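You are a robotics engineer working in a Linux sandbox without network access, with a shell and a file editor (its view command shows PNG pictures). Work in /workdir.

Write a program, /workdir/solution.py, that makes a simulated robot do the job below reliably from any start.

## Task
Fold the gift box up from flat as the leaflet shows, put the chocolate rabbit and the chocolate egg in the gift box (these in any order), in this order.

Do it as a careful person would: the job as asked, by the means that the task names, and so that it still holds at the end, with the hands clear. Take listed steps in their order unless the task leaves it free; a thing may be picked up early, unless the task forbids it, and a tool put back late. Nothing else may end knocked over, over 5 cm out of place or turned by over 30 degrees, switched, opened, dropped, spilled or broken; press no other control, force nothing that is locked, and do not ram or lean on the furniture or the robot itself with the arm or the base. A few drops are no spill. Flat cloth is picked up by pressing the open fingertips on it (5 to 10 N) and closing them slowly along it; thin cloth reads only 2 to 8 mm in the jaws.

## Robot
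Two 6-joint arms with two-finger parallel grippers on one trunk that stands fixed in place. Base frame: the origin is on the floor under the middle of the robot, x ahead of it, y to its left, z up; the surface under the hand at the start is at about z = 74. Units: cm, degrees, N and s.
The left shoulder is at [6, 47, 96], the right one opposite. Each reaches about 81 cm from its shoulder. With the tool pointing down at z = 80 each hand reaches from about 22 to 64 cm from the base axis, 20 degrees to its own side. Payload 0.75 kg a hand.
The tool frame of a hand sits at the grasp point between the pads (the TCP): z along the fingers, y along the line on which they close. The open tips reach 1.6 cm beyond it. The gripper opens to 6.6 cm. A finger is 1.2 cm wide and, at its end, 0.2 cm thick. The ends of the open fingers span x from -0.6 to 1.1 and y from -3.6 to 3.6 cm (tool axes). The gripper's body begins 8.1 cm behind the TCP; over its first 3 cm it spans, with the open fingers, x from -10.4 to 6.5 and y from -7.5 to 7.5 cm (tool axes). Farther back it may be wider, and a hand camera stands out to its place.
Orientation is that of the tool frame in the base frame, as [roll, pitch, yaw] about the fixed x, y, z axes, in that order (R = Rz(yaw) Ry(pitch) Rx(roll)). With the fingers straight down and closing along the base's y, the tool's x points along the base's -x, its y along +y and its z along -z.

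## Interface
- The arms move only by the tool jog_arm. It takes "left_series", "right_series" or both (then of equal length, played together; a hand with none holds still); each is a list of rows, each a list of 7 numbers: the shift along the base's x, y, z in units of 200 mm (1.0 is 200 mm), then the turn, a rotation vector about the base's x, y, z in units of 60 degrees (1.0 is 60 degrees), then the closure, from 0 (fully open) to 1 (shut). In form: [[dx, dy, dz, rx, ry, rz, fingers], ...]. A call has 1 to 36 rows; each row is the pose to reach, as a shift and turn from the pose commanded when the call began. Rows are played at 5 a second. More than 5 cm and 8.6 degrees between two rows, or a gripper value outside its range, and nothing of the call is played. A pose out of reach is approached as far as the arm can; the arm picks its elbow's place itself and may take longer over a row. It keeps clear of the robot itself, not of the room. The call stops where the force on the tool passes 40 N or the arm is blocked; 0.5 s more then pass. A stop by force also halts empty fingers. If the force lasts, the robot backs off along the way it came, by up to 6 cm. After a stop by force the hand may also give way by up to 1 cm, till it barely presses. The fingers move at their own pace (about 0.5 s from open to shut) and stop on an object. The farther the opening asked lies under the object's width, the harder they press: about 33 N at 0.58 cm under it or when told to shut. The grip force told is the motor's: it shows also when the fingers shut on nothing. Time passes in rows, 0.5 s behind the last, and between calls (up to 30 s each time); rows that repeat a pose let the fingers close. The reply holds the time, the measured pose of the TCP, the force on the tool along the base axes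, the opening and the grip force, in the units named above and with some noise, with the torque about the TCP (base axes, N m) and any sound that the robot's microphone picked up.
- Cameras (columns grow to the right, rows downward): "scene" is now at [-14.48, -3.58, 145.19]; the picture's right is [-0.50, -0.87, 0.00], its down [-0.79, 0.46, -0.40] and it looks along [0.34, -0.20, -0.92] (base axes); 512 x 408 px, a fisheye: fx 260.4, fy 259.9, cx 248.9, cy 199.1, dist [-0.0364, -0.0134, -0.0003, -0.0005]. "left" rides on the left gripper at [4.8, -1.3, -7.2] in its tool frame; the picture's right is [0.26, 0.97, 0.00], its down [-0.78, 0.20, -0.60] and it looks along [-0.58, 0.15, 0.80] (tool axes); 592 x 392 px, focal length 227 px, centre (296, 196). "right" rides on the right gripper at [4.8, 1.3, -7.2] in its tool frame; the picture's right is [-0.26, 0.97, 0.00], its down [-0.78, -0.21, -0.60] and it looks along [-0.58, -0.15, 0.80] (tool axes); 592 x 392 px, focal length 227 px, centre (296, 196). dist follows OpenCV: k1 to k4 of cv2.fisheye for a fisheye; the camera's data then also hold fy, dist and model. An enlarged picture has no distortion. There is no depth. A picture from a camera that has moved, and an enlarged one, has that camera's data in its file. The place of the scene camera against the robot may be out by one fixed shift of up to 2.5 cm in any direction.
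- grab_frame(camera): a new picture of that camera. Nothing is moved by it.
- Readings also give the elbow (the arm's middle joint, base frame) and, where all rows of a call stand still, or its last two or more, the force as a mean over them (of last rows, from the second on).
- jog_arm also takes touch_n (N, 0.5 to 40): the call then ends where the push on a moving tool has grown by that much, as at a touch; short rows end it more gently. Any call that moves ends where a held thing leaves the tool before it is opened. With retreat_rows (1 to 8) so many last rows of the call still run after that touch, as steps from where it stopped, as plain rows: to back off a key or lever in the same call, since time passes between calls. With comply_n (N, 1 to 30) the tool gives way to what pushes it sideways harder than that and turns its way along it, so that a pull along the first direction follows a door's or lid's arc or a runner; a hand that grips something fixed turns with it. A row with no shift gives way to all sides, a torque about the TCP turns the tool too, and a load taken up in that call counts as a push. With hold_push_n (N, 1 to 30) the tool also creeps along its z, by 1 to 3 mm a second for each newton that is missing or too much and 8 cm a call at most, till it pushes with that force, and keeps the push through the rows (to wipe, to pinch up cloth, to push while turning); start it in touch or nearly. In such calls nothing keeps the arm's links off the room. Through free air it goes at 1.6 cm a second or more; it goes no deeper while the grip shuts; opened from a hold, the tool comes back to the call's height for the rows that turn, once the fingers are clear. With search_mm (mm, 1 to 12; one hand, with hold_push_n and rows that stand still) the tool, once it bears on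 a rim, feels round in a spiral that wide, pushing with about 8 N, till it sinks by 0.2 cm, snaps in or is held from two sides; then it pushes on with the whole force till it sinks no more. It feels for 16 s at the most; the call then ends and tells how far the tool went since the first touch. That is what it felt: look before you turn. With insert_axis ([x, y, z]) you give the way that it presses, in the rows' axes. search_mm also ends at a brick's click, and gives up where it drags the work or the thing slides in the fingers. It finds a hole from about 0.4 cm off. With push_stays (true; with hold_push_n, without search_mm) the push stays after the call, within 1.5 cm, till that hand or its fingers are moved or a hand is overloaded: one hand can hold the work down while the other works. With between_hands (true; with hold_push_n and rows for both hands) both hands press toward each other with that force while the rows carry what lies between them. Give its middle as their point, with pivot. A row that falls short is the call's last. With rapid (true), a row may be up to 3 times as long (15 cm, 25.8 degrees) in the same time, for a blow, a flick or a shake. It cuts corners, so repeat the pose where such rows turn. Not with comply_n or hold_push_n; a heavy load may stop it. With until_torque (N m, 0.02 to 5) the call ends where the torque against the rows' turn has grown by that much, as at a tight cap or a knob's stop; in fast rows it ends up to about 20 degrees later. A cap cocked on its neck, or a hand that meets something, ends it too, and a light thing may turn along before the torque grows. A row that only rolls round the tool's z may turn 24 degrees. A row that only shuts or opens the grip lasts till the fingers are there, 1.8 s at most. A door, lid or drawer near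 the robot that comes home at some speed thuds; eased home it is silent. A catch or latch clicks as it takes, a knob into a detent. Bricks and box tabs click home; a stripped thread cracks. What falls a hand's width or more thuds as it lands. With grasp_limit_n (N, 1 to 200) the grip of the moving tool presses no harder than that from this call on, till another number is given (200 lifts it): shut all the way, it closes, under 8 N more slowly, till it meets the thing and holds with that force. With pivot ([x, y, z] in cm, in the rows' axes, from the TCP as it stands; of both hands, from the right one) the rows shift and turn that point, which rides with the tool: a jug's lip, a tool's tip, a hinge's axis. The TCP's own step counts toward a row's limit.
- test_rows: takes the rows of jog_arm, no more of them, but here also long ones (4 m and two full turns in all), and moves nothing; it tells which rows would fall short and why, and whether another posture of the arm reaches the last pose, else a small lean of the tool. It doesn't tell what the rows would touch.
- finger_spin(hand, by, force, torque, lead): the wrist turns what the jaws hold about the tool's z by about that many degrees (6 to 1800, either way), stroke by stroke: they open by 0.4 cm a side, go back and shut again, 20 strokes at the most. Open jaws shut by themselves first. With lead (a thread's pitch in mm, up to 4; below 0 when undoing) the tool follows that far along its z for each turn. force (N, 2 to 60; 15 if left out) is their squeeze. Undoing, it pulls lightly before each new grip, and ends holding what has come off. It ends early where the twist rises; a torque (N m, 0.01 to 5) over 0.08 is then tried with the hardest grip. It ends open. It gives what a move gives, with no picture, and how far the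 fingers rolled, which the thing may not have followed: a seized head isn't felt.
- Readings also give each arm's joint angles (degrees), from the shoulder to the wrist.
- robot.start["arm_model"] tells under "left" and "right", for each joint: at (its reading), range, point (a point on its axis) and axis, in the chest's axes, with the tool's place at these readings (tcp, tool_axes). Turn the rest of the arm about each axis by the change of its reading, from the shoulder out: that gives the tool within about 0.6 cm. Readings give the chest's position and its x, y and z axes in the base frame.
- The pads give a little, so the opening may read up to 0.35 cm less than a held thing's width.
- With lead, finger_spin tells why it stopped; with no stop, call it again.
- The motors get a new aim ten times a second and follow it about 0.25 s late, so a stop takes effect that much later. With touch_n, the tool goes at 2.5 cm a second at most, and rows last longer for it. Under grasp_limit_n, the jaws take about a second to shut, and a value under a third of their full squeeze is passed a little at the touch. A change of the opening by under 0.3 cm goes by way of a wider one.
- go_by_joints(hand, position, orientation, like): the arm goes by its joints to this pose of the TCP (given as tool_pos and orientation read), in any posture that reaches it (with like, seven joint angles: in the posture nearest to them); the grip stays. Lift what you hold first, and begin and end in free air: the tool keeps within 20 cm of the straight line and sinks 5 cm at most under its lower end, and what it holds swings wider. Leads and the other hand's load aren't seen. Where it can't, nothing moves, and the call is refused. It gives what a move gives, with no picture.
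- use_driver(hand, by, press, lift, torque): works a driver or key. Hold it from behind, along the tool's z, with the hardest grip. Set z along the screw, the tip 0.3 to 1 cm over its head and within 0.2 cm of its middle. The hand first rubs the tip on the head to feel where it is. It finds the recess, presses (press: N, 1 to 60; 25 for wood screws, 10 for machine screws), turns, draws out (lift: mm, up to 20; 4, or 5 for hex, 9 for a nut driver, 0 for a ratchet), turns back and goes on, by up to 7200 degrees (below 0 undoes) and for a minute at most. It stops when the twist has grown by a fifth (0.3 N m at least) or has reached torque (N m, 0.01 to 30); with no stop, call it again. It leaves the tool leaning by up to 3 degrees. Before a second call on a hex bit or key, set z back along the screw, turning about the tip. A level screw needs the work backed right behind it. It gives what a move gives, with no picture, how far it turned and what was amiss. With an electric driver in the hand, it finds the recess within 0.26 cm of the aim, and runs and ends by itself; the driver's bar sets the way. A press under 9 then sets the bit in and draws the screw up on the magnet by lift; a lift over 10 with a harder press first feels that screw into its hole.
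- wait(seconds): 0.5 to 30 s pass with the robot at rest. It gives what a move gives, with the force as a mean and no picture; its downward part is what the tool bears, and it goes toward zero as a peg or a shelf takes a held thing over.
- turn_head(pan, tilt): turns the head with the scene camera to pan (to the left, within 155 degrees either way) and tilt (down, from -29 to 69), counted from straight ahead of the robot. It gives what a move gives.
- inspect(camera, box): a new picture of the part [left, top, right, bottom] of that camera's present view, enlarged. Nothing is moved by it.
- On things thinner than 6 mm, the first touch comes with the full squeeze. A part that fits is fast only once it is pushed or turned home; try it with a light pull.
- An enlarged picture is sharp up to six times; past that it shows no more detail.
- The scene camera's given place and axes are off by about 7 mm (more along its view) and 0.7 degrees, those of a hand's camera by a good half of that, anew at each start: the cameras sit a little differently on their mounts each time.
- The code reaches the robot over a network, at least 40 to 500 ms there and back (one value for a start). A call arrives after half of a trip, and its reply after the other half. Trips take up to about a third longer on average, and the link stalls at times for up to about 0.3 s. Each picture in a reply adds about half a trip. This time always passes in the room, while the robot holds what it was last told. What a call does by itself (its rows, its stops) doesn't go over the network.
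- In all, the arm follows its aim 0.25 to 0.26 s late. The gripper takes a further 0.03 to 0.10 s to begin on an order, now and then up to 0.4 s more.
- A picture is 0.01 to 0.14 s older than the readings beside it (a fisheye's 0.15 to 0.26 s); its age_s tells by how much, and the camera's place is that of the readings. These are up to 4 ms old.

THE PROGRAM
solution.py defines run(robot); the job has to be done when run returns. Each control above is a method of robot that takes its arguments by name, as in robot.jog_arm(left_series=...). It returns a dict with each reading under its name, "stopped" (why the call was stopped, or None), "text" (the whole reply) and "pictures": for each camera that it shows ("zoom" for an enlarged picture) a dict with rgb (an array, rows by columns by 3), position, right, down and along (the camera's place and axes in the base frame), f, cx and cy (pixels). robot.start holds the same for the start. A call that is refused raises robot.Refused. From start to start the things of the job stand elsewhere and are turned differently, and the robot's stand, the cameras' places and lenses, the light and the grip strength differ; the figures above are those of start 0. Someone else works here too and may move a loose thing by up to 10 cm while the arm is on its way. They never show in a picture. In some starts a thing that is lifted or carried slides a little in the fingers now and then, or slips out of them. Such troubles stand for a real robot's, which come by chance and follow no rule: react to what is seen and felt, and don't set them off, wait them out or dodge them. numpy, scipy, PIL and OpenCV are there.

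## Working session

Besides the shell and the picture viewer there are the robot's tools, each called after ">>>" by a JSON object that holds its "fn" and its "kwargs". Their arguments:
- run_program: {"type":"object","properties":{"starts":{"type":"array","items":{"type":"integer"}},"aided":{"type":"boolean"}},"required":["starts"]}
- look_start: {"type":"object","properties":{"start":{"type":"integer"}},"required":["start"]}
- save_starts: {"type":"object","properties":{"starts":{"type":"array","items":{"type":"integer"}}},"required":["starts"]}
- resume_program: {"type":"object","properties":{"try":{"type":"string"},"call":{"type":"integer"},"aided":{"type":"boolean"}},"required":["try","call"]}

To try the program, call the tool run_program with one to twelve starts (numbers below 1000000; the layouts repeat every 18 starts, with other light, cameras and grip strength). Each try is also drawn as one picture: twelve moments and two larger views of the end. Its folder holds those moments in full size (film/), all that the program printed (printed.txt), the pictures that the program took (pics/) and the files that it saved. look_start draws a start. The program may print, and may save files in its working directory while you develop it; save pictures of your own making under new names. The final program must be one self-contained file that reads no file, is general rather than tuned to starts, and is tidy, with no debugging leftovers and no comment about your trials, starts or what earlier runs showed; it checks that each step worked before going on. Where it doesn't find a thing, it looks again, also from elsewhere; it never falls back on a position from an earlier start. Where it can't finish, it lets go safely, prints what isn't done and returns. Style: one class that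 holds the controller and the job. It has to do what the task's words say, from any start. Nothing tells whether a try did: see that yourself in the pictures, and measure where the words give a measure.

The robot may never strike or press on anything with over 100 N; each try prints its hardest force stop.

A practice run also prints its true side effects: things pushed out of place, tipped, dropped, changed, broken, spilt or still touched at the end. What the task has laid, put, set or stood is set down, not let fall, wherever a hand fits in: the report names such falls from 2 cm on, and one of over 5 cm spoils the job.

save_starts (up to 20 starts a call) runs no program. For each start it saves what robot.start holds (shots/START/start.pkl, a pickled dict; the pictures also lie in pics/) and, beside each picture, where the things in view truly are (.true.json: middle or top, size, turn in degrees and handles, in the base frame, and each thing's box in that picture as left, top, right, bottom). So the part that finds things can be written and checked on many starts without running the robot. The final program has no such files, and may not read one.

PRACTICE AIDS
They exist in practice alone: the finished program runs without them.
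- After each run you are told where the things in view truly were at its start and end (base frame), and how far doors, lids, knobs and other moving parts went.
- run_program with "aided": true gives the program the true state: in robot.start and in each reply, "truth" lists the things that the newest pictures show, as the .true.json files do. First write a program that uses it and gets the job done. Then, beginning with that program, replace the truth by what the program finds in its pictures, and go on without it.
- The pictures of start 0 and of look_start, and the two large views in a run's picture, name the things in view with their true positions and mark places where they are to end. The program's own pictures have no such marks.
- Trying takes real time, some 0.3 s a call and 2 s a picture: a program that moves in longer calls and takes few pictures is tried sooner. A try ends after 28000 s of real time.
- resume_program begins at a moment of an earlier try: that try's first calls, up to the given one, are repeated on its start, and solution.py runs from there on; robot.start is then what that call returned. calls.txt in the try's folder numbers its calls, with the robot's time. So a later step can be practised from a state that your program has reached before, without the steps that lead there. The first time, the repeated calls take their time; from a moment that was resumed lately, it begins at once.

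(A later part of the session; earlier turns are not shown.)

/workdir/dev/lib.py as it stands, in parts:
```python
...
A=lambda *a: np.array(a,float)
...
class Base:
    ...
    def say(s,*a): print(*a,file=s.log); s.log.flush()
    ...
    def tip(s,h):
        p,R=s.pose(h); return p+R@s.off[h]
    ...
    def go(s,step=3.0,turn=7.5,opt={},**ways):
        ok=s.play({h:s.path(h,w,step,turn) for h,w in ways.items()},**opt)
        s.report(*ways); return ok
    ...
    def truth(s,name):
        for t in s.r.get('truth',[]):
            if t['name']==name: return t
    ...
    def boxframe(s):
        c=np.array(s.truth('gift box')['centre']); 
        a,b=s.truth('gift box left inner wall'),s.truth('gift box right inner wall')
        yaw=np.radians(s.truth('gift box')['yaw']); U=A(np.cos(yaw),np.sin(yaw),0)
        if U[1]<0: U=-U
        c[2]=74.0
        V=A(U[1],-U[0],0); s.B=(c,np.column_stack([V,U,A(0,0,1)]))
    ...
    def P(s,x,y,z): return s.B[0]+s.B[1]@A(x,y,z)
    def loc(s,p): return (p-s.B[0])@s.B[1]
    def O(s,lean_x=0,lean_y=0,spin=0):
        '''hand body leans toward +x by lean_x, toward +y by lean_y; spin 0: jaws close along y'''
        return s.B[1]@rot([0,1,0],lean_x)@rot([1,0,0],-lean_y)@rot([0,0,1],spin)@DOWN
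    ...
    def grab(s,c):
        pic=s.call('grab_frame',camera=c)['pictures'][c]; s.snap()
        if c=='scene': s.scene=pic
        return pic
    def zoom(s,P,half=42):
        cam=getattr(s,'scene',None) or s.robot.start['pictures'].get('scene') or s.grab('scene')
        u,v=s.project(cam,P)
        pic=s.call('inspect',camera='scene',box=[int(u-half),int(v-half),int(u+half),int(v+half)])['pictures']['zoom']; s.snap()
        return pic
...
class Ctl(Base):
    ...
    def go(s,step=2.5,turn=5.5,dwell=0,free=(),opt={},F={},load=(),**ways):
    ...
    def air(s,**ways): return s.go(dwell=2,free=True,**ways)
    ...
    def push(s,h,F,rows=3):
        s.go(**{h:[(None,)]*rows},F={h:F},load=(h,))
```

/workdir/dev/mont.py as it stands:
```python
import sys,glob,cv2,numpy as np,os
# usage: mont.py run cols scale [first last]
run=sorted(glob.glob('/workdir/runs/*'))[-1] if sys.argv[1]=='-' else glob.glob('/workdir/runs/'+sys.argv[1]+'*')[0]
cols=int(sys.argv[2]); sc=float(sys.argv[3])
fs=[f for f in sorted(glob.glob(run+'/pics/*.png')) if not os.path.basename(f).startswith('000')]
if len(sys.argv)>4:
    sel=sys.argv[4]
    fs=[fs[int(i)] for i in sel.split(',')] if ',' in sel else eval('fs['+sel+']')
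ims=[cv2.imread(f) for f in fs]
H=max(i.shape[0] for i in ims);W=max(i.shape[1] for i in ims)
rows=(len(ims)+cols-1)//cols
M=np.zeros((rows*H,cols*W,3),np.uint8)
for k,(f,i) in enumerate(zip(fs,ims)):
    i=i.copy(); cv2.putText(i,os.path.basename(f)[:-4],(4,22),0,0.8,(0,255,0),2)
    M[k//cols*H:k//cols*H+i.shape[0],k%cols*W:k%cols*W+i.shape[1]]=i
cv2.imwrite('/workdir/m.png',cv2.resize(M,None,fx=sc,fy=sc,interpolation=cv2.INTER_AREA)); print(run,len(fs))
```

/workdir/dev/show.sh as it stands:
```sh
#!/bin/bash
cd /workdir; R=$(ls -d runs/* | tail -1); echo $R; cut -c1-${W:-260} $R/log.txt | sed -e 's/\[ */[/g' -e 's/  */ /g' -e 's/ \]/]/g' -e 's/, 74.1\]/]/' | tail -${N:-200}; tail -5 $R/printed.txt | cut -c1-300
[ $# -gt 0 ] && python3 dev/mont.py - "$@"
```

View /workdir/start0/pics/000_scene.png

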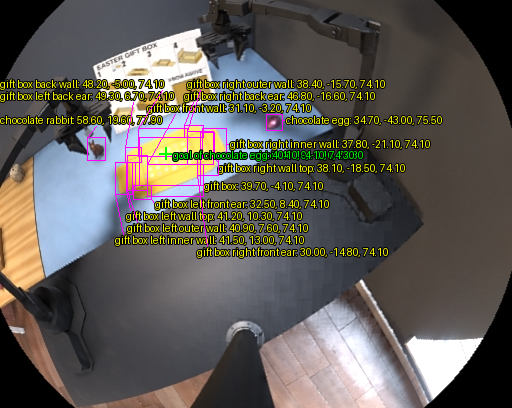

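```bash
cd /workdir; ls runs; ls runs/*/pics | head -80; dev/show.sh; cat shots/0/pics/*scene.true.json | head -c 5000
```

```text
002_start0
003_start0
004_start0
005_start0
005_start5
006_start0
007_start0
008_start0
009_start0
010_start0
011_start0
012_start0
013_start0
014_start0
015_start0
runs/002_start0/pics:
000_left.json
000_left.png
000_right.json
000_right.png
000_scene.json
000_scene.png
001_zoom.json
001_zoom.png
002_zoom.json
002_zoom.png
003_zoom.json
003_zoom.png
004_zoom.json
004_zoom.png
005_zoom.json
005_zoom.png
006_zoom.json
006_zoom.png
007_zoom.json
007_zoom.png

runs/003_start0/pics:
000_left.json
000_left.png
000_right.json
000_right.png
000_scene.json
000_scene.png
002_scene.json
002_scene.png
004_scene.json
004_scene.png
005_left.json
005_left.png
006_right.json
006_right.png
009_scene.json
009_scene.png
010_zoom.json
010_zoom.png
011_left.json
011_left.png
012_right.json
012_right.png
015_zoom.json
015_zoom.png
016_left.json
016_left.png
017_right.json
017_right.png

runs/004_start0/pics:
000_left.json
000_left.png
000_right.json
000_right.png
000_scene.json
000_scene.png
002_scene.json
002_scene.png
010_zoom.json
010_zoom.png
011_left.json
011_left.png
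021_zoom.json
021_zoom.png
022_left.json
022_left.png
032_zoom.json
032_zoom.png
033_left.json
033_left.png

runs/005_start0/pics:
000_left.json
000_left.png
000_right.json
000_right.png
000_scene.json
runs/015_start0
#9 t17.0 r [4.07 -0.73 0.63] e[0.07 0.27 0.33] F[13. 10. 21.] w0.0 box[39.7, -3.9]-96.0,0
--- variant -8 0 7
#10 t19.0 l [-11.93 1.15 1.41] e[0.07 0.15 -0.09] F[1. -1. 5.] w6.63 box[39.7, -3.9]-96.0,0
#11 t20.9 l [-11.83 0.82 0.12] e[0.17 -0.18 0.22] F[-12. 14. 12.] w6.63 box[39.7, -3.9]-96.0,0
#12 t22.5 l [-10.9 0.63 0.12] e[-0.2 -0.37 0.1] F[-19. 15. 13.] w6.63 box[39.7, -4.0]-96.0,0
#13 t24.1 l [-10.87 0.61 0.12] e[-0.17 -0.39 0.1] F[-18. 11. 11.] w6.63 box[39.7, -4.0]-96.0,0
#14 t25.6 l [-10.89 0.63 0.3] e[-0.22 -0.37 -0.32] F[-6. -7. -13.] w6.63 box[39.7, -4.0]-96.0,0 FW=2
#15 t27.0 l [-10.88 0.63 0.44] e[-0.24 -0.37 -0.48] F[-7. -7. -13.] w6.63 box[39.7, -4.0]-96.0,0 FW=4
#16 t28.3 l [-10.85 0.62 0.67] e[-0.28 -0.38 -0.55] F[-6. -5. -14.] w6.63 box[39.7, -4.0]-96.0,0 FW=7
#17 t29.7 l [-10.82 0.61 0.99] e[-0.32 -0.39 -0.53] F[-12. -2. -14.] w6.63 box[39.7, -4.0, 74.2]-96.0,0 FW=10
#18 t31.0 l [-10.78 0.62 1.21] e[-0.38 -0.38 -0.61] F[-12. -2. -15.] w6.63 box[39.7, -4.0, 74.2]-96.0,0 FW=12
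#19 t32.5 l [-11.94 0.92 1.52] e[0.06 -0.08 -0.3] F[12. -14. -10.] w6.63 box[39.7, -4.0]-96.0,0
--- variant -8 0 10
#20 t34.3 l [-11.82 0.72 1.68] e[0.18 -0.28 0.18] F[-7. 7. 6.] w6.63 box[39.7, -4.0]-96.0,0
#21 t36.0 l [-11.81 0.78 0.14] e[0.19 -0.22 0.24] F[-7. 9. 7.] w6.63 box[39.7, -4.0]-96.0,0
#22 t37.6 l [-10.91 0.69 0.11] e[-0.21 -0.31 0.07] F[-18. 15. 11.] w6.63 box[39.7, -4.0]-96.0,0
#23 t39.1 l [-10.86 0.66 0.11] e[-0.16 -0.34 0.07] F[-21. 13. 8.] w6.64 box[39.7, -4.0]-96.0,0
#24 t40.6 l [-10.82 0.67 0.23] e[-0.14 -0.33 -0.42] F[-7. -8. -13.] w6.64 box[39.8, -4.1]-96.0,0 FW=1
#25 t42.0 l [-10.8 0.69 0.36] e[-0.17 -0.31 -0.59] F[-11. -2. -13.] w6.64 box[39.8, -4.1]-96.0,0 FW=3
#26 t43.3 l [-10.77 0.65 0.64] e[-0.19 -0.35 -0.61] F[-13. -2. -14.] w6.64 box[39.8, -4.1]-96.0,0 FW=6
#27 t44.6 l [-10.74 0.63 0.96] e[-0.24 -0.37 -0.59] F[-15. 1. -14.] w6.63 box[39.8, -4.1, 74.2]-96.0,0 FW=10
#28 t45.9 l [-10.68 0.65 1.21] e[-0.28 -0.35 -0.64] F[-15. 0. -14.] w6.63 box[39.8, -4.1, 74.2]-96.0,0 FW=13
#29 t47.4 l [-11.74 0.98 1.69] e[0.26 -0.02 -0.15] F[11. -14. -10.] w6.63 box[39.8, -4.1]-96.0,0
--- variant 0 0 10
#30 t49.4 l [-11.91 0.75 1.67] e[0.09 -0.25 0.17] F[-10. 12. 7.] w6.63 box[39.8, -4.1]-96.0,0
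#31 t51.1 l [-11.74 0.76 0.29] e[0.26 -0.24 0.39] F[-8. 8. 10.] w6.56 box[39.8, -4.1]-96.0,0
#32 t52.7 l [-10.93 0.74 0.3] e[-0.23 -0.26 0.11] F[-21. 15. 10.] w6.59 box[39.8, -4.1]-96.0,0
#33 t54.2 l [-10.88 0.69 0.33] e[-0.18 -0.31 0.14] F[-27. 15. 9.] w6.59 box[39.8, -4.1]-96.0,0
#34 t55.7 l [-8.25 1.52 1.19] e[2.42 0.52 0.4] F[-0. -0. -10.] w6.59 box[39.8, -4.1]-96.0,0
#35 t57.0 l [-8.21 1.35 1.62] e[2.42 0.35 0.53] F[-2. 1. -9.] w6.59 box[39.8, -4.1]-96.0,0
#36 t58.4 l [-11.85 1.16 0.62] e[0.15 0.16 -0.46] F[14. -14. -9.] w6.59 box[39.8, -4.1]-96.0,0
--- variant -8 0 13
#37 t60.4 l [-11.84 1.04 1.51] e[0.16 0.04 0.01] F[4. -3. 6.] w6.59 box[39.8, -4.1]-96.0,0
#38 t62.1 l [-11.97 0.88 0.11] e[0.03 -0.12 0.21] F[-9. 15. 11.] w6.59 box[39.8, -4.1]-96.0,0
#39 t63.7 l [-10.96 0.82 0.12] e[-0.26 -0.18 0.11] F[-17. 13. 10.] w6.59 box[39.8, -4.1]-96.0,0
#40 t65.2 l [-10.86 0.79 0.13] e[-0.16 -0.21 0.12] F[-28. 18. 11.] w6.6 box[39.8, -4.2]-96.0,0
#41 t66.7 l [-10.8 0.77 0.16] e[-0.13 -0.23 -0.44] F[-10. -7. -12.] w6.6 box[39.9, -4.2]-96.0,0
#42 t68.0 l [-10.72 0.77 0.36] e[-0.09 -0.23 -0.54] F[-12. -5. -14.] w6.6 box[39.9, -4.2]-97.0,0 FW=3
#43 t69.3 l [-10.7 0.76 0.68] e[-0.13 -0.24 -0.53] F[-17. -2. -14.] w6.6 box[39.9, -4.2]-97.0,0 FW=7
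#44 t70.6 l [-10.65 0.79 0.86] e[-0.15 -0.21 -0.65] F[-19. 1. -13.] w6.6 box[40.0, -4.2]-97.0,0 FW=9
#45 t72.0 l [-10.6 0.77 1.08] e[-0.19 -0.23 -0.73] F[-18. 2. -13.] w6.6 box[40.0, -4.2, 74.2]-97.0,0 FW=12
#46 t73.6 l [-11.99 0.93 1.38] e[0.01 -0.07 -0.43] F[12. -13. -10.] w6.59 box[40.0, -4.3]-97.0,0
{"time_s": 0.0, "things": [{"name": "gift box", "centre": [39.7, -4.1, 74.1], "size": [18.6, 12.3, 0.3], "yaw": -96.0, "tilt": 0, "foot_top_z": [74.0, 74.3], "box": [139, 137, 200, 185]}, {"name": "chocolate rabbit", "centre": [58.6, 19.6, 77.9], "size": [5.0, 6.3, 7.8], "yaw": 77.0, "tilt": 0, "foot_top_z": [74.0, 81.8], "box": [87, 137, 105, 160]}, {"name": "gift box inside", "top": [40.1, -4.1, 74.3], "size": [14.2, 9.6], "yaw": -96.0}, {"name": "chocolate egg", "centre": [34.7, -43.0, 75.5], "size": [6.8, 4.8, 3.0], "yaw": 110.0, "tilt": 0, "foot_top_z": [74.0, 77.0], "box": [266, 114, 282, 130]}, {"name": "gift box left front ear", "centre": [32.5, 8.4, 74.1], "handles": [[33.1, 10.7, 74.1]], "moves": "turns", "axis": [0.99, -0.11, 0.0], "pivot": [32.0, 5.8, 74.1], "now": 0.0, "shut_open": [90.0, 0.0], "box": [133, 185, 151, 199]}, {"name": "gift box left wall top", "centre": [41.2, 10.3, 74.1], "moves": "turns", "axis": [0.99, -0.11, 0.0], "pivot": [41.1, 10.0, 74.1], "now": 0.0, "shut_open": [90.0, 0.0], "box": [126, 162, 135, 190]}, {"name": "gift box left outer wall", "centre": [40.9, 7.6, 74.1], "moves": "turns", "axis": [0.99, -0.11, 0.0], "pivot": [40.6, 5.2, 74.1], "now": 0.0, "shut_open": [90.0, 0.0], "box": [127, 155, 147, 190]}, {"name": "gift box left inner wall", "centre": [41.5, 13.0, 74.1], "handles": [[41.6, 14.6, 74.1]], "moves": "turns", "axis": [0.99, -0.11, 0.0], "pivot": [41.2, 10.7, 74.1], "now": 0.0, "shut_open": [90.0, 0.0], "box": [115, 162,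 132, 194]}, {"name": "gift box right inner wall", "centre": [37.8, -21.1, 74.1], "handles": [[37.7, -22.7, 74.1]], "moves": "turns", "axis": [-0.99, 0.11, 0.0], "pivot": [38.1, -18.8, 74.1], "now": 0.0, "shut_open": [90.0, 0.0], "box": [202, 128, 226, 157]}, {"name": "gift box right wall top", "centre": [38.1, -18.5, 74.1], "moves": "turns", "axis": [-0.99, 0.11, 0.0], "pivot": [38.2, -18.1, 74.1], "now": 0.0, "shut_open": [90.0, 0.0], "box": [200, 132, 214, 157]}, {"name": "gift box front wall", "centre": [31.1, -3.2, 74.1], "moves": "turns", "axis": [0.11, 0.99, 0.0], "pivot": [33.5, -3.4, 74.1], "now": 0.0, "shut_open": [90.0, 0.0], "box": [147, 164, 203, 196]}, {"name": "gift box right back ear", "centre": [46.8, -16.6, 74.1], "handles": [[46.2, -18.8, 74.1]], "moves": "turns", "axis": [-0.99, 0.11, 0.0], "pivot": [47.3, -13.9, 74.1], "now": 0.0, "shut_open": [90.0, 0.0], "box": [184, 125, 203, 137]}, {"name": "gift box left back ear", "centre": [49.3, 6.7, 74.1], "handles": [[49.1, 9.0, 74.1]], "moves": "turns", "axis": [0.99, -0.11, 0.0], "pivot": [49.2, 4.0, 74.1], "now": 0.0, "shut_open": [90.0, 0.0], "box": [125, 147, 141, 162]}, {"name": "gift box right outer wall", "centre": [38.4, -15.7, 74.1], "moves": "turns", "axis": [-0.99, 0.11, 0.0], "pivot": [38.7, -13.3, 74.1], "now": 0.0, "shut_open": [90.0, 0.0], "box": [187, 131, 213, 164]}, {"name": "gift box right front ear", "centre": [30.0, -14.8, 74.1], "handles": [[30.2, -17.1, 74.1]], "moves": "turns", "axis": [-0.99, 0.11, 0.0], "pivot": [30.1, -12.1, 74.1], "now": 0.0, "shut_open": [90.0, 0.0], "box": [197, 158, 218, 175]}, {"name": "gift box back wall", "centre": [48.2, -5.0, 74.1], "moves": "turns", "axis": [-0.11, -0.99, 0.0], "pivot": [45.8, -4.7, 74.1], "now": -0.0, "shut_open": [90.0, 0.0], "box": [138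, 128, 187, 156]}]}
```

```bash
cd /workdir; cat dev/mont.py; python3 -c "
from PIL import Image
import glob
for f in sorted(glob.glob('runs/002_start0/pics/*zoom.png')): print(f, Image.open(f).size)
"
```

```text
import sys,glob,cv2,numpy as np,os
# usage: mont.py run cols scale [first last]
run=sorted(glob.glob('/workdir/runs/*'))[-1] if sys.argv[1]=='-' else glob.glob('/workdir/runs/'+sys.argv[1]+'*')[0]
cols=int(sys.argv[2]); sc=float(sys.argv[3])
fs=[f for f in sorted(glob.glob(run+'/pics/*.png')) if not os.path.basename(f).startswith('000')]
if len(sys.argv)>4:
    sel=sys.argv[4]
    fs=[fs[int(i)] for i in sel.split(',')] if ',' in sel else eval('fs['+sel+']')
ims=[cv2.imread(f) for f in fs]
H=max(i.shape[0] for i in ims);W=max(i.shape[1] for i in ims)
rows=(len(ims)+cols-1)//cols
M=np.zeros((rows*H,cols*W,3),np.uint8)
for k,(f,i) in enumerate(zip(fs,ims)):
    i=i.copy(); cv2.putText(i,os.path.basename(f)[:-4],(4,22),0,0.8,(0,255,0),2)
    M[k//cols*H:k//cols*H+i.shape[0],k%cols*W:k%cols*W+i.shape[1]]=i
cv2.imwrite('/workdir/m.png',cv2.resize(M,None,fx=sc,fy=sc,interpolation=cv2.INTER_AREA)); print(run,len(fs))
runs/002_start0/pics/001_zoom.png (512, 512)
runs/002_start0/pics/002_zoom.png (512, 512)
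runs/002_start0/pics/003_zoom.png (512, 512)
runs/002_start0/pics/004_zoom.png (512, 512)
runs/002_start0/pics/005_zoom.png (512, 512)
runs/002_start0/pics/006_zoom.png (512, 512)
runs/002_start0/pics/007_zoom.png (512, 512)
```

View /workdir/runs/002_start0/pics/001_zoom.png

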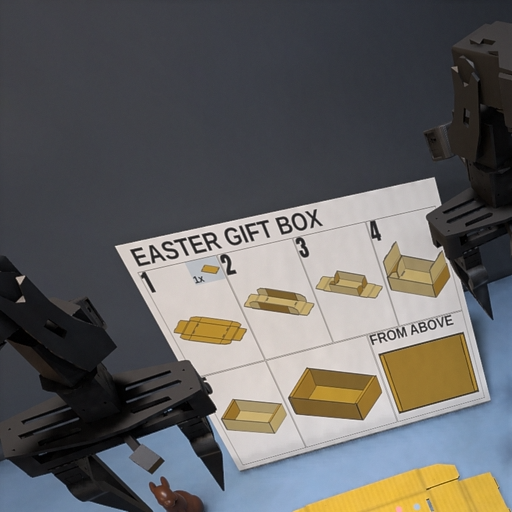

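View /workdir/runs/002_start0/pics/002_zoom.png

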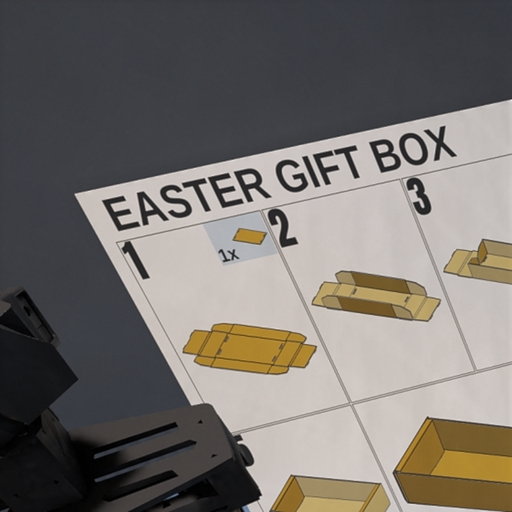

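```bash
cd /workdir; cat > dev/e6.py <<'E'
def run(robot):
    s=Ctl(robot,('015',28)); P=s.P; O=s.O; z0=0.14
    for z in (2.0,2.3,2.6,3.0,3.4):
        zz=z-0.6
        s.go(step=0.4,left=[(P(-10.7+4.85-np.sqrt(4.85**2-zz*zz),1,z0+z),)],F={'left':(10,0,2)})
    s.zoom(P(-4,0,2))
    s.go(step=0.7,left=[(P(-12,1,z0+z),)],F={'left':(0,0,0)})
    s.zoom(P(-4,0,2))
E
cat dev/lib.py dev/e6.py > solution.py
```

```text
(no output)
```

>>> {"fn": "resume_program", "kwargs": {"try": "015_start0", "call": 28, "aided": true}}

```text
start 0: the program ran to its end; ended at 54 s after 8 calls; force stops 0; side effects: favour is still touched; picture: runs/016_start0/film.png
truly, at the start (base frame, cm): gift box middle [39.7, -4.1, 74.1], turned -96.0 degrees; chocolate rabbit middle [58.6, 19.6, 77.9], turned 77.0 degrees; gift box inside top [40.1, -4.1, 74.3], turned -96.0 degrees; chocolate egg middle [34.7, -43.0, 75.5], turned 110.0 degrees; gift box left front ear middle [32.5, 8.4, 74.1], turned to 0.0 degrees (shut 90.0, open 0.0); gift box left wall top middle [41.2, 10.3, 74.1], turned to 0.0 degrees (shut 90.0, open 0.0); gift box left outer wall middle [40.9, 7.6, 74.1], turned to 0.0 degrees (shut 90.0, open 0.0); gift box left inner wall middle [41.5, 13.0, 74.1], turned to 0.0 degrees (shut 90.0, open 0.0); gift box right inner wall middle [37.8, -21.1, 74.1], turned to 0.0 degrees (shut 90.0, open 0.0); gift box right wall top middle [38.1, -18.5, 74.1], turned to 0.0 degrees (shut 90.0, open 0.0); gift box front wall middle [31.1, -3.2, 74.1], turned to 0.0 degrees (shut 90.0, open 0.0); gift box right back ear middle [46.8, -16.6, 74.1], turned to 0.0 degrees (shut 90.0, open 0.0); gift box left back ear middle [49.3, 6.7, 74.1], turned to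 0.0 degrees (shut 90.0, open 0.0); gift box right outer wall middle [38.4, -15.7, 74.1], turned to 0.0 degrees (shut 90.0, open 0.0); gift box right front ear middle [30.0, -14.8, 74.1], turned to 0.0 degrees (shut 90.0, open 0.0); gift box back wall middle [48.2, -5.0, 74.1], turned to -0.0 degrees (shut 90.0, open 0.0)
truly, at the end (base frame, cm): gift box middle [39.8, -4.1, 74.1], turned -96.0 degrees; chocolate rabbit middle [58.6, 19.6, 77.9], turned 77.0 degrees; gift box inside top [40.2, -4.1, 74.3], turned -96.0 degrees; chocolate egg middle [34.7, -43.0, 75.5], turned 110.0 degrees; gift box back wall middle [48.3, -5.0, 74.2], turned to 0.4 degrees (shut 90.0, open 0.0); gift box front wall middle [31.3, -3.2, 74.2], turned to -0.0 degrees (shut 90.0, open 0.0); gift box right outer wall middle [38.5, -15.8, 74.2], turned to 0.4 degrees (shut 90.0, open 0.0); gift box right back ear middle [46.9, -16.6, 74.2], turned to 0.0 degrees (shut 90.0, open 0.0); gift box left front ear middle [32.7, 8.4, 74.2], turned to 0.0 degrees (shut 90.0, open 0.0); gift box right wall top middle [38.2, -18.5, 74.2], turned to -0.0 degrees (shut 90.0, open 0.0); gift box right front ear middle [30.1, -14.8, 74.2], turned to 0.0 degrees (shut 90.0, open 0.0); gift box left outer wall middle [41.1, 7.6, 74.2], turned to 0.3 degrees (shut 90.0, open 0.0); gift box left back ear middle [49.4, 6.6, 74.2], turned to 0.1 degrees (shut 90.0, open 0.0); gift box right inner wall middle [37.9, -21.2, 74.2], turned to -0.0 degrees (shut 90.0, open 0.0); gift box left wall top middle [41.4, 10.3, 74.2], turned to -0.0 degrees (shut 90.0, open 0.0); gift box left inner wall middle [41.7, 13.0, 74.2], turned to -0.0 degrees (shut 90.0, open 0.0)
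truly, parts that move: gift box left front ear turns from 90 (shut) to 0 (open) degrees: 0 at the start, 0 to 0 on the way, 0 at the end; gift box left wall top turns from 90 (shut) to 0 (open) degrees: 0 at the start, 0 to 0 on the way, -0 at the end; gift box left outer wall turns from 90 (shut) to 0 (open) degrees: 0 at the start, 0 to 0.3 on the way, 0.3 at the end; gift box left inner wall turns from 90 (shut) to 0 (open) degrees: 0 at the start, 0 to 0 on the way, -0 at the end; gift box right inner wall turns from 90 (shut) to 0 (open) degrees: 0 at the start, 0 to 0 on the way, -0 at the end; gift box right wall top turns from 90 (shut) to 0 (open) degrees: 0 at the start, 0 to 0 on the way, -0 at the end; gift box front wall turns from 90 (shut) to 0 (open) degrees: 0 at the start, 0 to 13.1 on the way, -0 at the end; gift box right back ear turns from 90 (shut) to 0 (open) degrees: 0 at the start, 0 to 0 on the way, 0 at the end
```

```bash
cd /workdir; dev/show.sh 2 1
```

```text
runs/016_start0
#29 t46.5 l [-10.35 0.71 1.75] e[0.14 -0.29 -0.39] F[8. -15. -12.] w6.63 box[39.8, -4.1]-96.0,0
#30 t47.6 l [-8.07 1.07 3.23] e[2.33 0.07 0.79] F[-3. 1. -10.] w6.63 box[39.8, -4.1]-96.0,0
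#31 t48.7 l [-7.96 1.13 3.54] e[2.31 0.13 0.8] F[-2. 0. -10.] w6.63 box[39.8, -4.1]-96.0,0
#32 t50.0 l [-7.75 1.12 3.91] e[2.32 0.12 0.77] F[-1. 1. -10.] w6.63 box[39.8, -4.1]-96.0,0
#33 t51.4 l [-7.52 1.11 4.31] e[2.29 0.11 0.77] F[-2. 0. -10.] w6.63 box[39.8, -4.1]-96.0,0
#35 t53.8 l [-11.96 0.9 3.26] e[0.04 -0.1 -0.28] F[14. -14. -10.] w6.63 box[39.8, -4.1]-96.0,0
/workdir/runs/016_start0 2
```

```bash
cd /workdir; cat > dev/e6.py <<'E'
def run(robot):
    s=Ctl(robot); s.boxframe(); P=s.P; O=s.O
    s.off['left']=A(0.6,-3.3,1.6)
    s.air(right=[(P(0,-6,12),O(10,-35,0),1),(P(-0.5,-0.5,2),)],left=[(P(-12,4,12),O(-10,30,-90),0),(P(-12,1,2),)])
    s.go(step=.5,right=[(P(-0.5,-0.5,0.3),)]); s.push('right',(0,0,-8)); s.push('right',(0,0,-18))
    s.go(right=[(None,)]*2,F={'right':(-3,0,-15)})
    N=10
    s.go(step=.5,left=[(P(-12,1,-0.1),)]); z0=s.loc(s.tip('left'))[2]
    s.go(step=.5,left=[(P(-10.7,1,z0-0.1),)],F={'left':(3,0,-2)})
    s.go(left=[(None,)]*3,F={'left':(N,0,-1)})
    for k,z in enumerate(np.arange(0.5,3.6,0.25)):
        s.go(step=0.3,left=[(P(-10.7+z*z/9.7,1,z0+z),)],F={'left':(N,0,2)})
        s.say('   piv',s.truth('gift box front wall')['pivot'],s.truth('gift box front wall')['now'],s.truth('gift box back wall')['now'],s.loc(s.tip('right')))
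        if k>1 and s.truth('gift box front wall')['now']<2: break
        if k%3==1: s.grab('left')
    s.go(step=0.7,left=[(P(-12,1,z0+z),)],F={'left':(0,0,0)})
E
cat dev/lib.py dev/e6.py > solution.py
```

```text
(no output)
```

>>> {"fn": "run_program", "kwargs": {"starts": [0], "aided": true}}

```text
start 0: the program ran to its end; ended at 37 s after 26 calls; force stops 0; side effects: favour is still touched; picture: runs/017_start0/film.png
truly, at the start (base frame, cm): gift box middle [39.7, -4.1, 74.1], turned -96.0 degrees; chocolate rabbit middle [58.6, 19.6, 77.9], turned 77.0 degrees; gift box inside top [40.1, -4.1, 74.3], turned -96.0 degrees; chocolate egg middle [34.7, -43.0, 75.5], turned 110.0 degrees; gift box left front ear middle [32.5, 8.4, 74.1], turned to 0.0 degrees (shut 90.0, open 0.0); gift box left wall top middle [41.2, 10.3, 74.1], turned to 0.0 degrees (shut 90.0, open 0.0); gift box left outer wall middle [40.9, 7.6, 74.1], turned to 0.0 degrees (shut 90.0, open 0.0); gift box left inner wall middle [41.5, 13.0, 74.1], turned to 0.0 degrees (shut 90.0, open 0.0); gift box right inner wall middle [37.8, -21.1, 74.1], turned to 0.0 degrees (shut 90.0, open 0.0); gift box right wall top middle [38.1, -18.5, 74.1], turned to 0.0 degrees (shut 90.0, open 0.0); gift box front wall middle [31.1, -3.2, 74.1], turned to 0.0 degrees (shut 90.0, open 0.0); gift box right back ear middle [46.8, -16.6, 74.1], turned to 0.0 degrees (shut 90.0, open 0.0); gift box left back ear middle [49.3, 6.7, 74.1], turned to 0.0 degrees (shut 90.0, open 0.0); gift box right outer wall middle [38.4, -15.7, 74.1], turned to 0.0 degrees (shut 90.0, open 0.0); gift box right front ear middle [30.0, -14.8, 74.1], turned to 0.0 degrees (shut 90.0, open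 0.0); gift box back wall middle [48.2, -5.0, 74.1], turned to -0.0 degrees (shut 90.0, open 0.0)
truly, at the end (base frame, cm): gift box middle [39.8, -4.2, 74.1], turned -96.0 degrees; chocolate rabbit middle [58.6, 19.6, 77.9], turned 77.0 degrees; gift box inside top [40.2, -4.2, 74.3], turned -96.0 degrees; chocolate egg middle [34.7, -43.0, 75.5], turned 110.0 degrees; gift box front wall middle [31.3, -3.2, 74.4], turned to 6.2 degrees (shut 90.0, open 0.0); gift box back wall middle [48.3, -5.1, 74.1], turned to 0.0 degrees (shut 90.0, open 0.0); gift box right outer wall middle [38.5, -15.8, 74.1], turned to 0.0 degrees (shut 90.0, open 0.0); gift box left front ear middle [32.7, 8.4, 74.4], turned to 0.0 degrees (shut 90.0, open 0.0); gift box right front ear middle [30.1, -14.8, 74.4], turned to 0.0 degrees (shut 90.0, open 0.0); gift box right wall top middle [38.2, -18.5, 74.2], turned to -0.0 degrees (shut 90.0, open 0.0); gift box left outer wall middle [41.1, 7.5, 74.1], turned to 0.0 degrees (shut 90.0, open 0.0); gift box right back ear middle [46.9, -16.7, 74.2], turned to 0.0 degrees (shut 90.0, open 0.0); gift box right inner wall middle [37.9, -21.2, 74.2], turned to -0.0 degrees (shut 90.0, open 0.0); gift box left back ear middle [49.5, 6.5, 74.2], turned to 0.0 degrees (shut 90.0, open 0.0); gift box left wall top middle [41.4, 10.2, 74.2], turned to -0.0 degrees (shut 90.0, open 0.0); gift box left inner wall middle [41.7, 12.9, 74.2], turned to -0.0 degrees (shut 90.0, open 0.0)
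truly, parts that move: gift box left front ear turns from 90 (shut) to 0 (open) degrees: 0 at the start, 0 to 0 on the way, 0 at the end; gift box left wall top turns from 90 (shut) to 0 (open) degrees: 0 at the start, 0 to 0 on the way, -0 at the end; gift box left outer wall turns from 90 (shut) to 0 (open) degrees: 0 at the start, 0 to 0 on the way, 0 at the end; gift box left inner wall turns from 90 (shut) to 0 (open) degrees: 0 at the start, 0 to 0 on the way, -0 at the end; gift box right inner wall turns from 90 (shut) to 0 (open) degrees: 0 at the start, 0 to 0 on the way, -0 at the end; gift box right wall top turns from 90 (shut) to 0 (open) degrees: 0 at the start, 0 to 0 on the way, -0 at the end; gift box front wall turns from 90 (shut) to 0 (open) degrees: 0 at the start, 0 to 23.6 on the way, 6.2 at the end; gift box right back ear turns from 90 (shut) to 0 (open) degrees: 0 at the start, 0 to 0 on the way, 0 at the end
```

```bash
cd /workdir; dev/show.sh 2 1
```

```text
runs/017_start0
#1 t6.4 r [-0.41 -0.41 2.05] e[0.09 0.09 0.05] F[-10. -11. 6.] w0.01 l [-11.85 1.08 2.04] e[0.15 0.08 0.04] F[-8. 12. 7.] w6.63 box[39.7, -4.1]-96.0,0
#2 t8.2 r [-0.47 -0.39 0.64] e[0.03 0.11 0.34] F[-10. -13. 8.] w0.01 box[39.7, -4.0]-96.0,0
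#3 t9.7 r [-0.45 -0.41 0.59] e[0.05 0.09 0.29] F[1. 3. 14.] w0.01 box[39.7, -4.0]-96.0,0
#4 t11.2 r [-0.44 -0.41 0.56] e[0.06 0.09 0.26] F[3. 5. 26.] w0.01 box[39.7, -4.0]-96.0,0
#5 t12.6 r [-0.45 -0.41 0.57] e[0.05 0.09 0.27] F[-0. -1. 23.] w0.01 box[39.7, -4.0]-96.0,0
#6 t14.6 l [-12.05 0.89 0.1] e[-0.05 -0.11 0.2] F[-7. 12. 11.] w6.63 box[39.7, -4.0]-96.0,0
#7 t16.1 l [-11.03 0.95 0.12] e[-0.33 -0.05 0.12] F[-16. 12. 11.] w6.63 box[39.7, -4.0]-96.0,0
#8 t17.6 l [-10.93 0.92 0.12] e[-0.23 -0.08 0.12] F[-17. 8. 10.] w6.63 box[39.7, -4.1]-96.0,0
#9 t19.2 l [-10.88 0.93 0.33] e[-0.2 -0.07 -0.27] F[-11. -2. -13.] w6.63 box[39.7, -4.1]-96.0,0 FW=3
 piv [33.6, -3.4] 2.6 0.0 [-0.39 -0.42 0.55]
#10 t20.3 l [-10.83 0.94 0.45] e[-0.19 -0.06 -0.4] F[-8. -4. -13.] w6.63 box[39.8, -4.1]-96.0,0 FW=4
 piv [33.6, -3.4] 3.7 0.0 [-0.35 -0.45 0.55]
#12 t22.1 l [-10.79 0.93 0.55] e[-0.19 -0.07 -0.55] F[-13. 0. -12.] w6.63 box[39.8, -4.1]-96.0,0 FW=5
 piv [33.7, -3.4] 5.3 0.0 [-0.32 -0.47 0.54]
#13 t23.2 l [-10.75 0.93 0.7] e[-0.21 -0.07 -0.65] F[-11. -2. -14.] w6.63 box[39.8, -4.1]-96.0,0 FW=7
 piv [33.7, -3.5] 6.9 0.0 [-0.31 -0.49 0.54]
#14 t24.2 l [-10.74 0.95 1.02] e[-0.27 -0.05 -0.58] F[-10. -3. -14.] w6.63 box[39.8, -4.1]-96.0,0 FW=11
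 piv [33.7, -3.5] 10.8 0.0 [-0.3 -0.49 0.54]
#16 t26.0 l [-10.68 0.92 1.15] e[-0.3 -0.08 -0.7] F[-11. -2. -14.] w6.63 box[39.8, -4.1]-96.0,0 FW=12
 piv [33.7, -3.5] 12.4 0.0 [-0.3 -0.49 0.54]
#17 t27.1 l [-10.66 0.95 1.38] e[-0.37 -0.05 -0.72] F[-11. -2. -15.] w6.63 box[39.8, -4.1]-96.0,0 FW=15
 piv [33.7, -3.5] 15.1 0.0 [-0.3 -0.49 0.54]
#18 t28.1 l [-10.6 0.93 1.54] e[-0.42 -0.07 -0.81] F[-15. 2. -14.] w6.63 box[39.8, -4.1]-96.0,0 FW=17
 piv [33.7, -3.5] 17.0 0.0 [-0.29 -0.49 0.54]
#20 t29.8 l [-10.42 0.93 2.06] e[-0.36 -0.07 -0.54] F[-15. 2. -12.] w6.63 box[39.8, -4.1]-96.0,0 FW=24
 piv [33.7, -3.5] 23.6 0.0 [-0.29 -0.5 0.54]
#21 t30.9 l [-8.19 1.38 3.47] e[1.73 0.38 0.61] F[-0. 0. -7.] w6.63 box[39.8, -4.1]-96.0,0 FW=6
 piv [33.7, -3.5] 6.2 0.0 [-0.3 -0.49 0.54]
 hand gap 1.5
#22 t32.0 l [-7.76 1.36 3.72] e[2.02 0.36 0.62] F[-3. 1. -10.] w6.63 box[39.8, -4.1]-96.0,0 FW=6
 piv [33.7, -3.5] 6.2 0.0 [-0.3 -0.49 0.55]
 hand gap 1.2
#24 t33.7 l [-7.64 1.39 3.92] e[1.97 0.39 0.57] F[-2. 0. -10.] w6.63 box[39.8, -4.1]-96.0,0 FW=6
 piv [33.7, -3.5] 6.2 0.0 [-0.3 -0.5 0.55]
 hand gap 1.0
#25 t35.0 l [-7.45 1.38 4.21] e[1.99 0.38 0.61] F[-2. 1. -10.] w6.63 box[39.8, -4.2]-96.0,0 FW=6
 piv [33.7, -3.5] 6.2 0.0 [-0.31 -0.5 0.55]
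#26 t36.8 l [-12. 1.08 3.26] e[0. 0.08 -0.34] F[10. -13. -10.] w6.63 box[39.8, -4.2]-96.0,0 FW=6
/workdir/runs/017_start0 4
```

View /workdir/m.png

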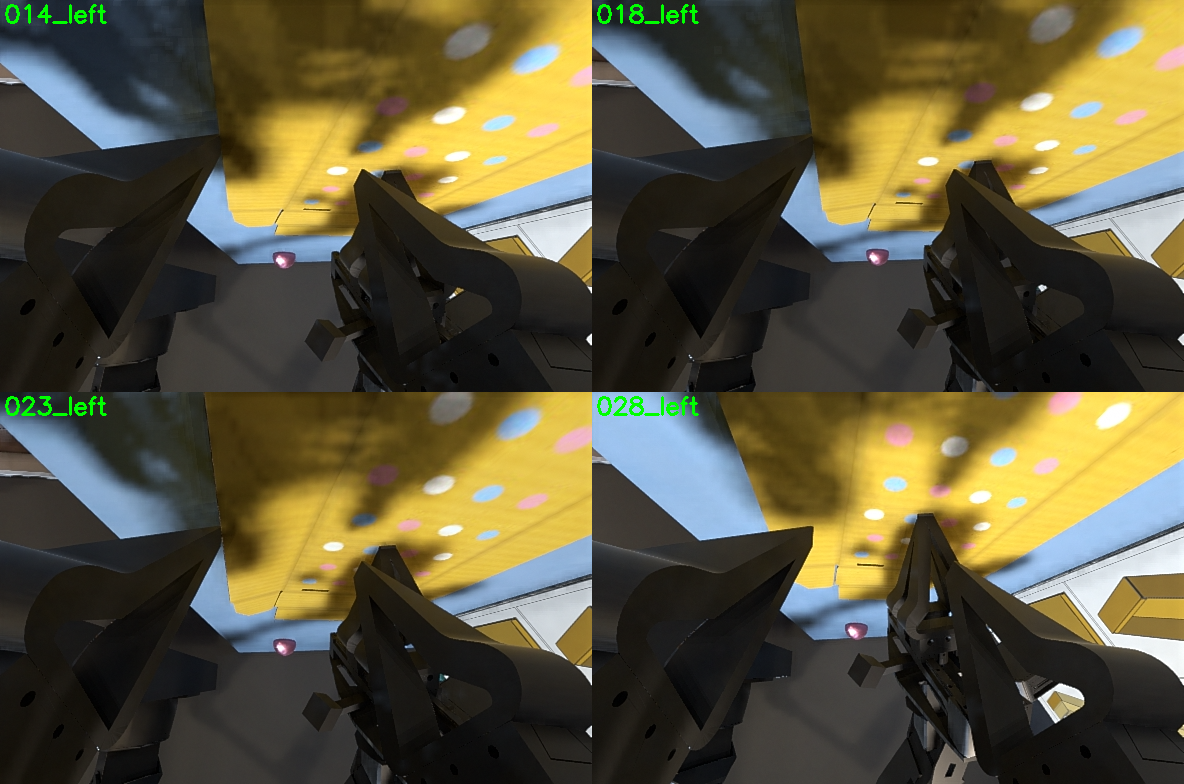

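```bash
cd /workdir; cat > dev/e6.py <<'E'
def run(robot):
    s=Ctl(robot,('017',18)); P=s.P; O=s.O; z0=0.1; N=11
    for th in (20,24,28,33,39,46,54):
        t=np.radians(th); c,n=np.cos(t),np.sin(t)
        s.go(step=0.4,left=[(P(-5.9-4.85*c,1,z0+4.85*n+0.35),)],F={'left':(N*c+2*n,0,-N*n+2*c)})
        s.say('   ',s.truth('gift box front wall')['now'],s.loc(s.tip('right')))
        if s.truth('gift box front wall')['now']<15: break
    s.go(step=0.7,left=[(P(-12,1,z0+4.85*n),)],F={'left':(0,0,0)})
E
cat dev/lib.py dev/e6.py > solution.py
```

```text
(no output)
```

>>> {"fn": "resume_program", "kwargs": {"try": "017_start0", "call": 18, "aided": true}}

```text
start 0: the program ran to its end; ended at 31 s after 3 calls; force stops 0; side effects: favour is still touched; picture: runs/018_start0/film.png
truly, at the start (base frame, cm): gift box middle [39.7, -4.1, 74.1], turned -96.0 degrees; chocolate rabbit middle [58.6, 19.6, 77.9], turned 77.0 degrees; gift box inside top [40.1, -4.1, 74.3], turned -96.0 degrees; chocolate egg middle [34.7, -43.0, 75.5], turned 110.0 degrees; gift box left front ear middle [32.5, 8.4, 74.1], turned to 0.0 degrees (shut 90.0, open 0.0); gift box left wall top middle [41.2, 10.3, 74.1], turned to 0.0 degrees (shut 90.0, open 0.0); gift box left outer wall middle [40.9, 7.6, 74.1], turned to 0.0 degrees (shut 90.0, open 0.0); gift box left inner wall middle [41.5, 13.0, 74.1], turned to 0.0 degrees (shut 90.0, open 0.0); gift box right inner wall middle [37.8, -21.1, 74.1], turned to 0.0 degrees (shut 90.0, open 0.0); gift box right wall top middle [38.1, -18.5, 74.1], turned to 0.0 degrees (shut 90.0, open 0.0); gift box front wall middle [31.1, -3.2, 74.1], turned to 0.0 degrees (shut 90.0, open 0.0); gift box right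 back ear middle [46.8, -16.6, 74.1], turned to 0.0 degrees (shut 90.0, open 0.0); gift box left back ear middle [49.3, 6.7, 74.1], turned to 0.0 degrees (shut 90.0, open 0.0); gift box right outer wall middle [38.4, -15.7, 74.1], turned to 0.0 degrees (shut 90.0, open 0.0); gift box right front ear middle [30.0, -14.8, 74.1], turned to 0.0 degrees (shut 90.0, open 0.0); gift box back wall middle [48.2, -5.0, 74.1], turned to -0.0 degrees (shut 90.0, open 0.0)
truly, at the end (base frame, cm): gift box middle [39.8, -4.1, 74.1], turned -96.0 degrees; chocolate rabbit middle [58.6, 19.6, 77.9], turned 77.0 degrees; gift box inside top [40.2, -4.2, 74.3], turned -96.0 degrees; chocolate egg middle [34.7, -43.0, 75.5], turned 110.0 degrees; gift box front wall middle [31.3, -3.2, 74.3], turned to 4.2 degrees (shut 90.0, open 0.0); gift box back wall middle [48.3, -5.0, 74.1], turned to 0.0 degrees (shut 90.0, open 0.0); gift box right outer wall middle [38.5, -15.8, 74.1], turned to 0.0 degrees (shut 90.0, open 0.0); gift box left front ear middle [32.7, 8.4, 74.3], turned to 0.0 degrees (shut 90.0, open 0.0); gift box right front ear middle [30.2, -14.8, 74.3], turned to 0.0 degrees (shut 90.0, open 0.0); gift box right wall top middle [38.2, -18.5, 74.2], turned to -0.0 degrees (shut 90.0, open 0.0); gift box left outer wall middle [41.0, 7.6, 74.1], turned to 0.0 degrees (shut 90.0, open 0.0); gift box right back ear middle [46.9, -16.6, 74.2], turned to 0.0 degrees (shut 90.0, open 0.0); gift box right inner wall middle [37.9, -21.2, 74.2], turned to -0.0 degrees (shut 90.0, open 0.0); gift box left back ear middle [49.4, 6.6, 74.2], turned to 0.0 degrees (shut 90.0, open 0.0); gift box left wall top middle [41.3, 10.3, 74.2], turned to -0.0 degrees (shut 90.0, open 0.0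); gift box left inner wall middle [41.6, 12.9, 74.2], turned to -0.0 degrees (shut 90.0, open 0.0)
truly, parts that move: gift box left front ear turns from 90 (shut) to 0 (open) degrees: 0 at the start, 0 to 0 on the way, 0 at the end; gift box left wall top turns from 90 (shut) to 0 (open) degrees: 0 at the start, 0 to 0 on the way, -0 at the end; gift box left outer wall turns from 90 (shut) to 0 (open) degrees: 0 at the start, 0 to 0 on the way, 0 at the end; gift box left inner wall turns from 90 (shut) to 0 (open) degrees: 0 at the start, 0 to 0 on the way, -0 at the end; gift box right inner wall turns from 90 (shut) to 0 (open) degrees: 0 at the start, 0 to 0 on the way, -0 at the end; gift box right wall top turns from 90 (shut) to 0 (open) degrees: 0 at the start, 0 to 0 on the way, -0 at the end; gift box front wall turns from 90 (shut) to 0 (open) degrees: 0 at the start, 0 to 18.9 on the way, 4.2 at the end; gift box right back ear turns from 90 (shut) to 0 (open) degrees: 0 at the start, 0 to 0 on the way, 0 at the end
```

```bash
cd /workdir; dev/show.sh
```

```text
runs/018_start0
#19 t28.5 l [-10.63 0.9 1.5] e[-0.17 -0.1 -0.61] F[-3. -10. -8.] w6.63 box[39.8, -4.1]-96.0,0 FW=17
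 16.8 [-0.31 -0.47 0.54]
#20 t29.6 l [-8.66 1.66 2.27] e[1.67 0.66 -0.15] F[-3. 1. -10.] w6.63 box[39.8, -4.1]-96.0,0 FW=4
 4.2 [-0.33 -0.47 0.55]
#21 t31.1 l [-12.15 1.16 1.64] e[-0.15 0.16 -0.43] F[12. -15. -9.] w6.63 box[39.8, -4.1]-96.0,0 FW=4
```

```bash
cd /workdir; cat > dev/e6.py <<'E'
def run(robot):
    s=Ctl(robot,('017',18)); P=s.P; O=s.O; z0=0.1; N=16
    s.go(left=[(None,)]*2,right=[(None,)]*2,F={'left':(N,0,1),'right':(-7,0,-17)})
    for th in (22,26,30,35,41,48):
        t=np.radians(th); c,n=np.cos(t),np.sin(t)
        s.go(step=0.4,left=[(P(-5.85-4.85*c,1,z0+4.85*n+0.5),)],F={'left':(N,0,1-(th-22)*0.25)})
        s.say('   ',s.truth('gift box front wall')['now'],s.loc(s.tip('right')),s.r['right_wrist_force'])
        if s.truth('gift box front wall')['now']<15: break
    s.go(step=0.7,left=[(P(-12,1,z0+4.85*n),)],F={'left':(0,0,0)})
E
cat dev/lib.py dev/e6.py > solution.py
```

```text
(no output)
```

>>> {"fn": "resume_program", "kwargs": {"try": "017_start0", "call": 18, "aided": true}}

```text
start 0: the program ran to its end; ended at 34 s after 5 calls; force stops 0; side effects: favour is still touched; picture: runs/019_start0/film.png
truly, at the start (base frame, cm): gift box middle [39.7, -4.1, 74.1], turned -96.0 degrees; chocolate rabbit middle [58.6, 19.6, 77.9], turned 77.0 degrees; gift box inside top [40.1, -4.1, 74.3], turned -96.0 degrees; chocolate egg middle [34.7, -43.0, 75.5], turned 110.0 degrees; gift box left front ear middle [32.5, 8.4, 74.1], turned to 0.0 degrees (shut 90.0, open 0.0); gift box left wall top middle [41.2, 10.3, 74.1], turned to 0.0 degrees (shut 90.0, open 0.0); gift box left outer wall middle [40.9, 7.6, 74.1], turned to 0.0 degrees (shut 90.0, open 0.0); gift box left inner wall middle [41.5, 13.0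, 74.1], turned to 0.0 degrees (shut 90.0, open 0.0); gift box right inner wall middle [37.8, -21.1, 74.1], turned to 0.0 degrees (shut 90.0, open 0.0); gift box right wall top middle [38.1, -18.5, 74.1], turned to 0.0 degrees (shut 90.0, open 0.0); gift box front wall middle [31.1, -3.2, 74.1], turned to 0.0 degrees (shut 90.0, open 0.0); gift box right back ear middle [46.8, -16.6, 74.1], turned to 0.0 degrees (shut 90.0, open 0.0); gift box left back ear middle [49.3, 6.7, 74.1], turned to 0.0 degrees (shut 90.0, open 0.0); gift box right outer wall middle [38.4, -15.7, 74.1], turned to 0.0 degrees (shut 90.0, open 0.0); gift box right front ear middle [30.0, -14.8, 74.1], turned to 0.0 degrees (shut 90.0, open 0.0); gift box back wall middle [48.2, -5.0, 74.1], turned to -0.0 degrees (shut 90.0, open 0.0)
truly, at the end (base frame, cm): gift box middle [39.8, -4.2, 74.1], turned -96.0 degrees; chocolate rabbit middle [58.6, 19.6, 77.9], turned 77.0 degrees; gift box inside top [40.2, -4.2, 74.3], turned -96.0 degrees; chocolate egg middle [34.7, -43.0, 75.5], turned 110.0 degrees; gift box front wall middle [31.3, -3.3, 74.5], turned to 9.5 degrees (shut 90.0, open 0.0); gift box back wall middle [48.3, -5.1, 74.1], turned to 0.0 degrees (shut 90.0, open 0.0); gift box right outer wall middle [38.6, -15.9, 74.1], turned to 0.0 degrees (shut 90.0, open 0.0); gift box left front ear middle [32.7, 8.3, 74.5], turned to 0.0 degrees (shut 90.0, open 0.0); gift box right front ear middle [30.2, -14.9, 74.5], turned to 0.0 degrees (shut 90.0, open 0.0); gift box right wall top middle [38.3, -18.6, 74.2], turned to -0.0 degrees (shut 90.0, open 0.0); gift box left outer wall middle [41.0, 7.5, 74.1], turned to 0.0 degrees (shut 90.0, open 0.0); gift box right back ear middle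 [47.0, -16.7, 74.2], turned to 0.0 degrees (shut 90.0, open 0.0); gift box right inner wall middle [38.0, -21.3, 74.2], turned to -0.0 degrees (shut 90.0, open 0.0); gift box left back ear middle [49.4, 6.6, 74.2], turned to 0.0 degrees (shut 90.0, open 0.0); gift box left wall top middle [41.3, 10.2, 74.2], turned to -0.0 degrees (shut 90.0, open 0.0); gift box left inner wall middle [41.6, 12.9, 74.2], turned to -0.0 degrees (shut 90.0, open 0.0)
truly, parts that move: gift box left front ear turns from 90 (shut) to 0 (open) degrees: 0 at the start, 0 to 0 on the way, 0 at the end; gift box left wall top turns from 90 (shut) to 0 (open) degrees: 0 at the start, 0 to 0 on the way, -0 at the end; gift box left outer wall turns from 90 (shut) to 0 (open) degrees: 0 at the start, 0 to 0 on the way, 0 at the end; gift box left inner wall turns from 90 (shut) to 0 (open) degrees: 0 at the start, 0 to 0 on the way, -0 at the end; gift box right inner wall turns from 90 (shut) to 0 (open) degrees: 0 at the start, 0 to 0 on the way, -0 at the end; gift box right wall top turns from 90 (shut) to 0 (open) degrees: 0 at the start, 0 to 0 on the way, -0 at the end; gift box front wall turns from 90 (shut) to 0 (open) degrees: 0 at the start, 0 to 32.2 on the way, 9.5 at the end; gift box right back ear turns from 90 (shut) to 0 (open) degrees: 0 at the start, 0 to 0 on the way, 0 at the end
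```

```bash
cd /workdir; dev/show.sh
```

```text
runs/019_start0
#19 t28.5 l [-10.46 0.85 1.9] e[-0.28 -0.15 -0.46] F[-20. 2. -9.] w6.64 r [-0.29 -0.49 0.53] e[0.21 0.01 0.23] F[10. 3. 23.] w0.0 box[39.8, -4.1]-96.0,0 FW=22
#20 t29.6 l [-10.34 0.82 2.18] e[0.01 -0.18 -0.24] F[-4. -14. -7.] w6.64 box[39.8, -4.2]-96.0,0 FW=26
 25.6 [-0.27 -0.52 0.53] [10.7, 3.1, 23.2]
#21 t30.7 l [-10.05 0.77 2.76] e[0.16 -0.23 0.03] F[-21. 3. -4.] w6.64 box[39.8, -4.2]-96.0,0 FW=32
 32.2 [-0.28 -0.51 0.54] [11.7, 5.7, 21.8]
#22 t31.8 l [-7.06 1.82 3.5] e[2.99 0.82 0.48] F[-2. 1. -10.] w6.63 box[39.8, -4.2]-96.0,0 FW=10
 9.5 [-0.31 -0.5 0.56] [10.8, 3.3, 22.7]
#23 t33.4 l [-11.96 1.09 2.18] e[0.04 0.09 -0.35] F[9. -12. -11.] w6.63 box[39.8, -4.2]-96.0,0 FW=10
```

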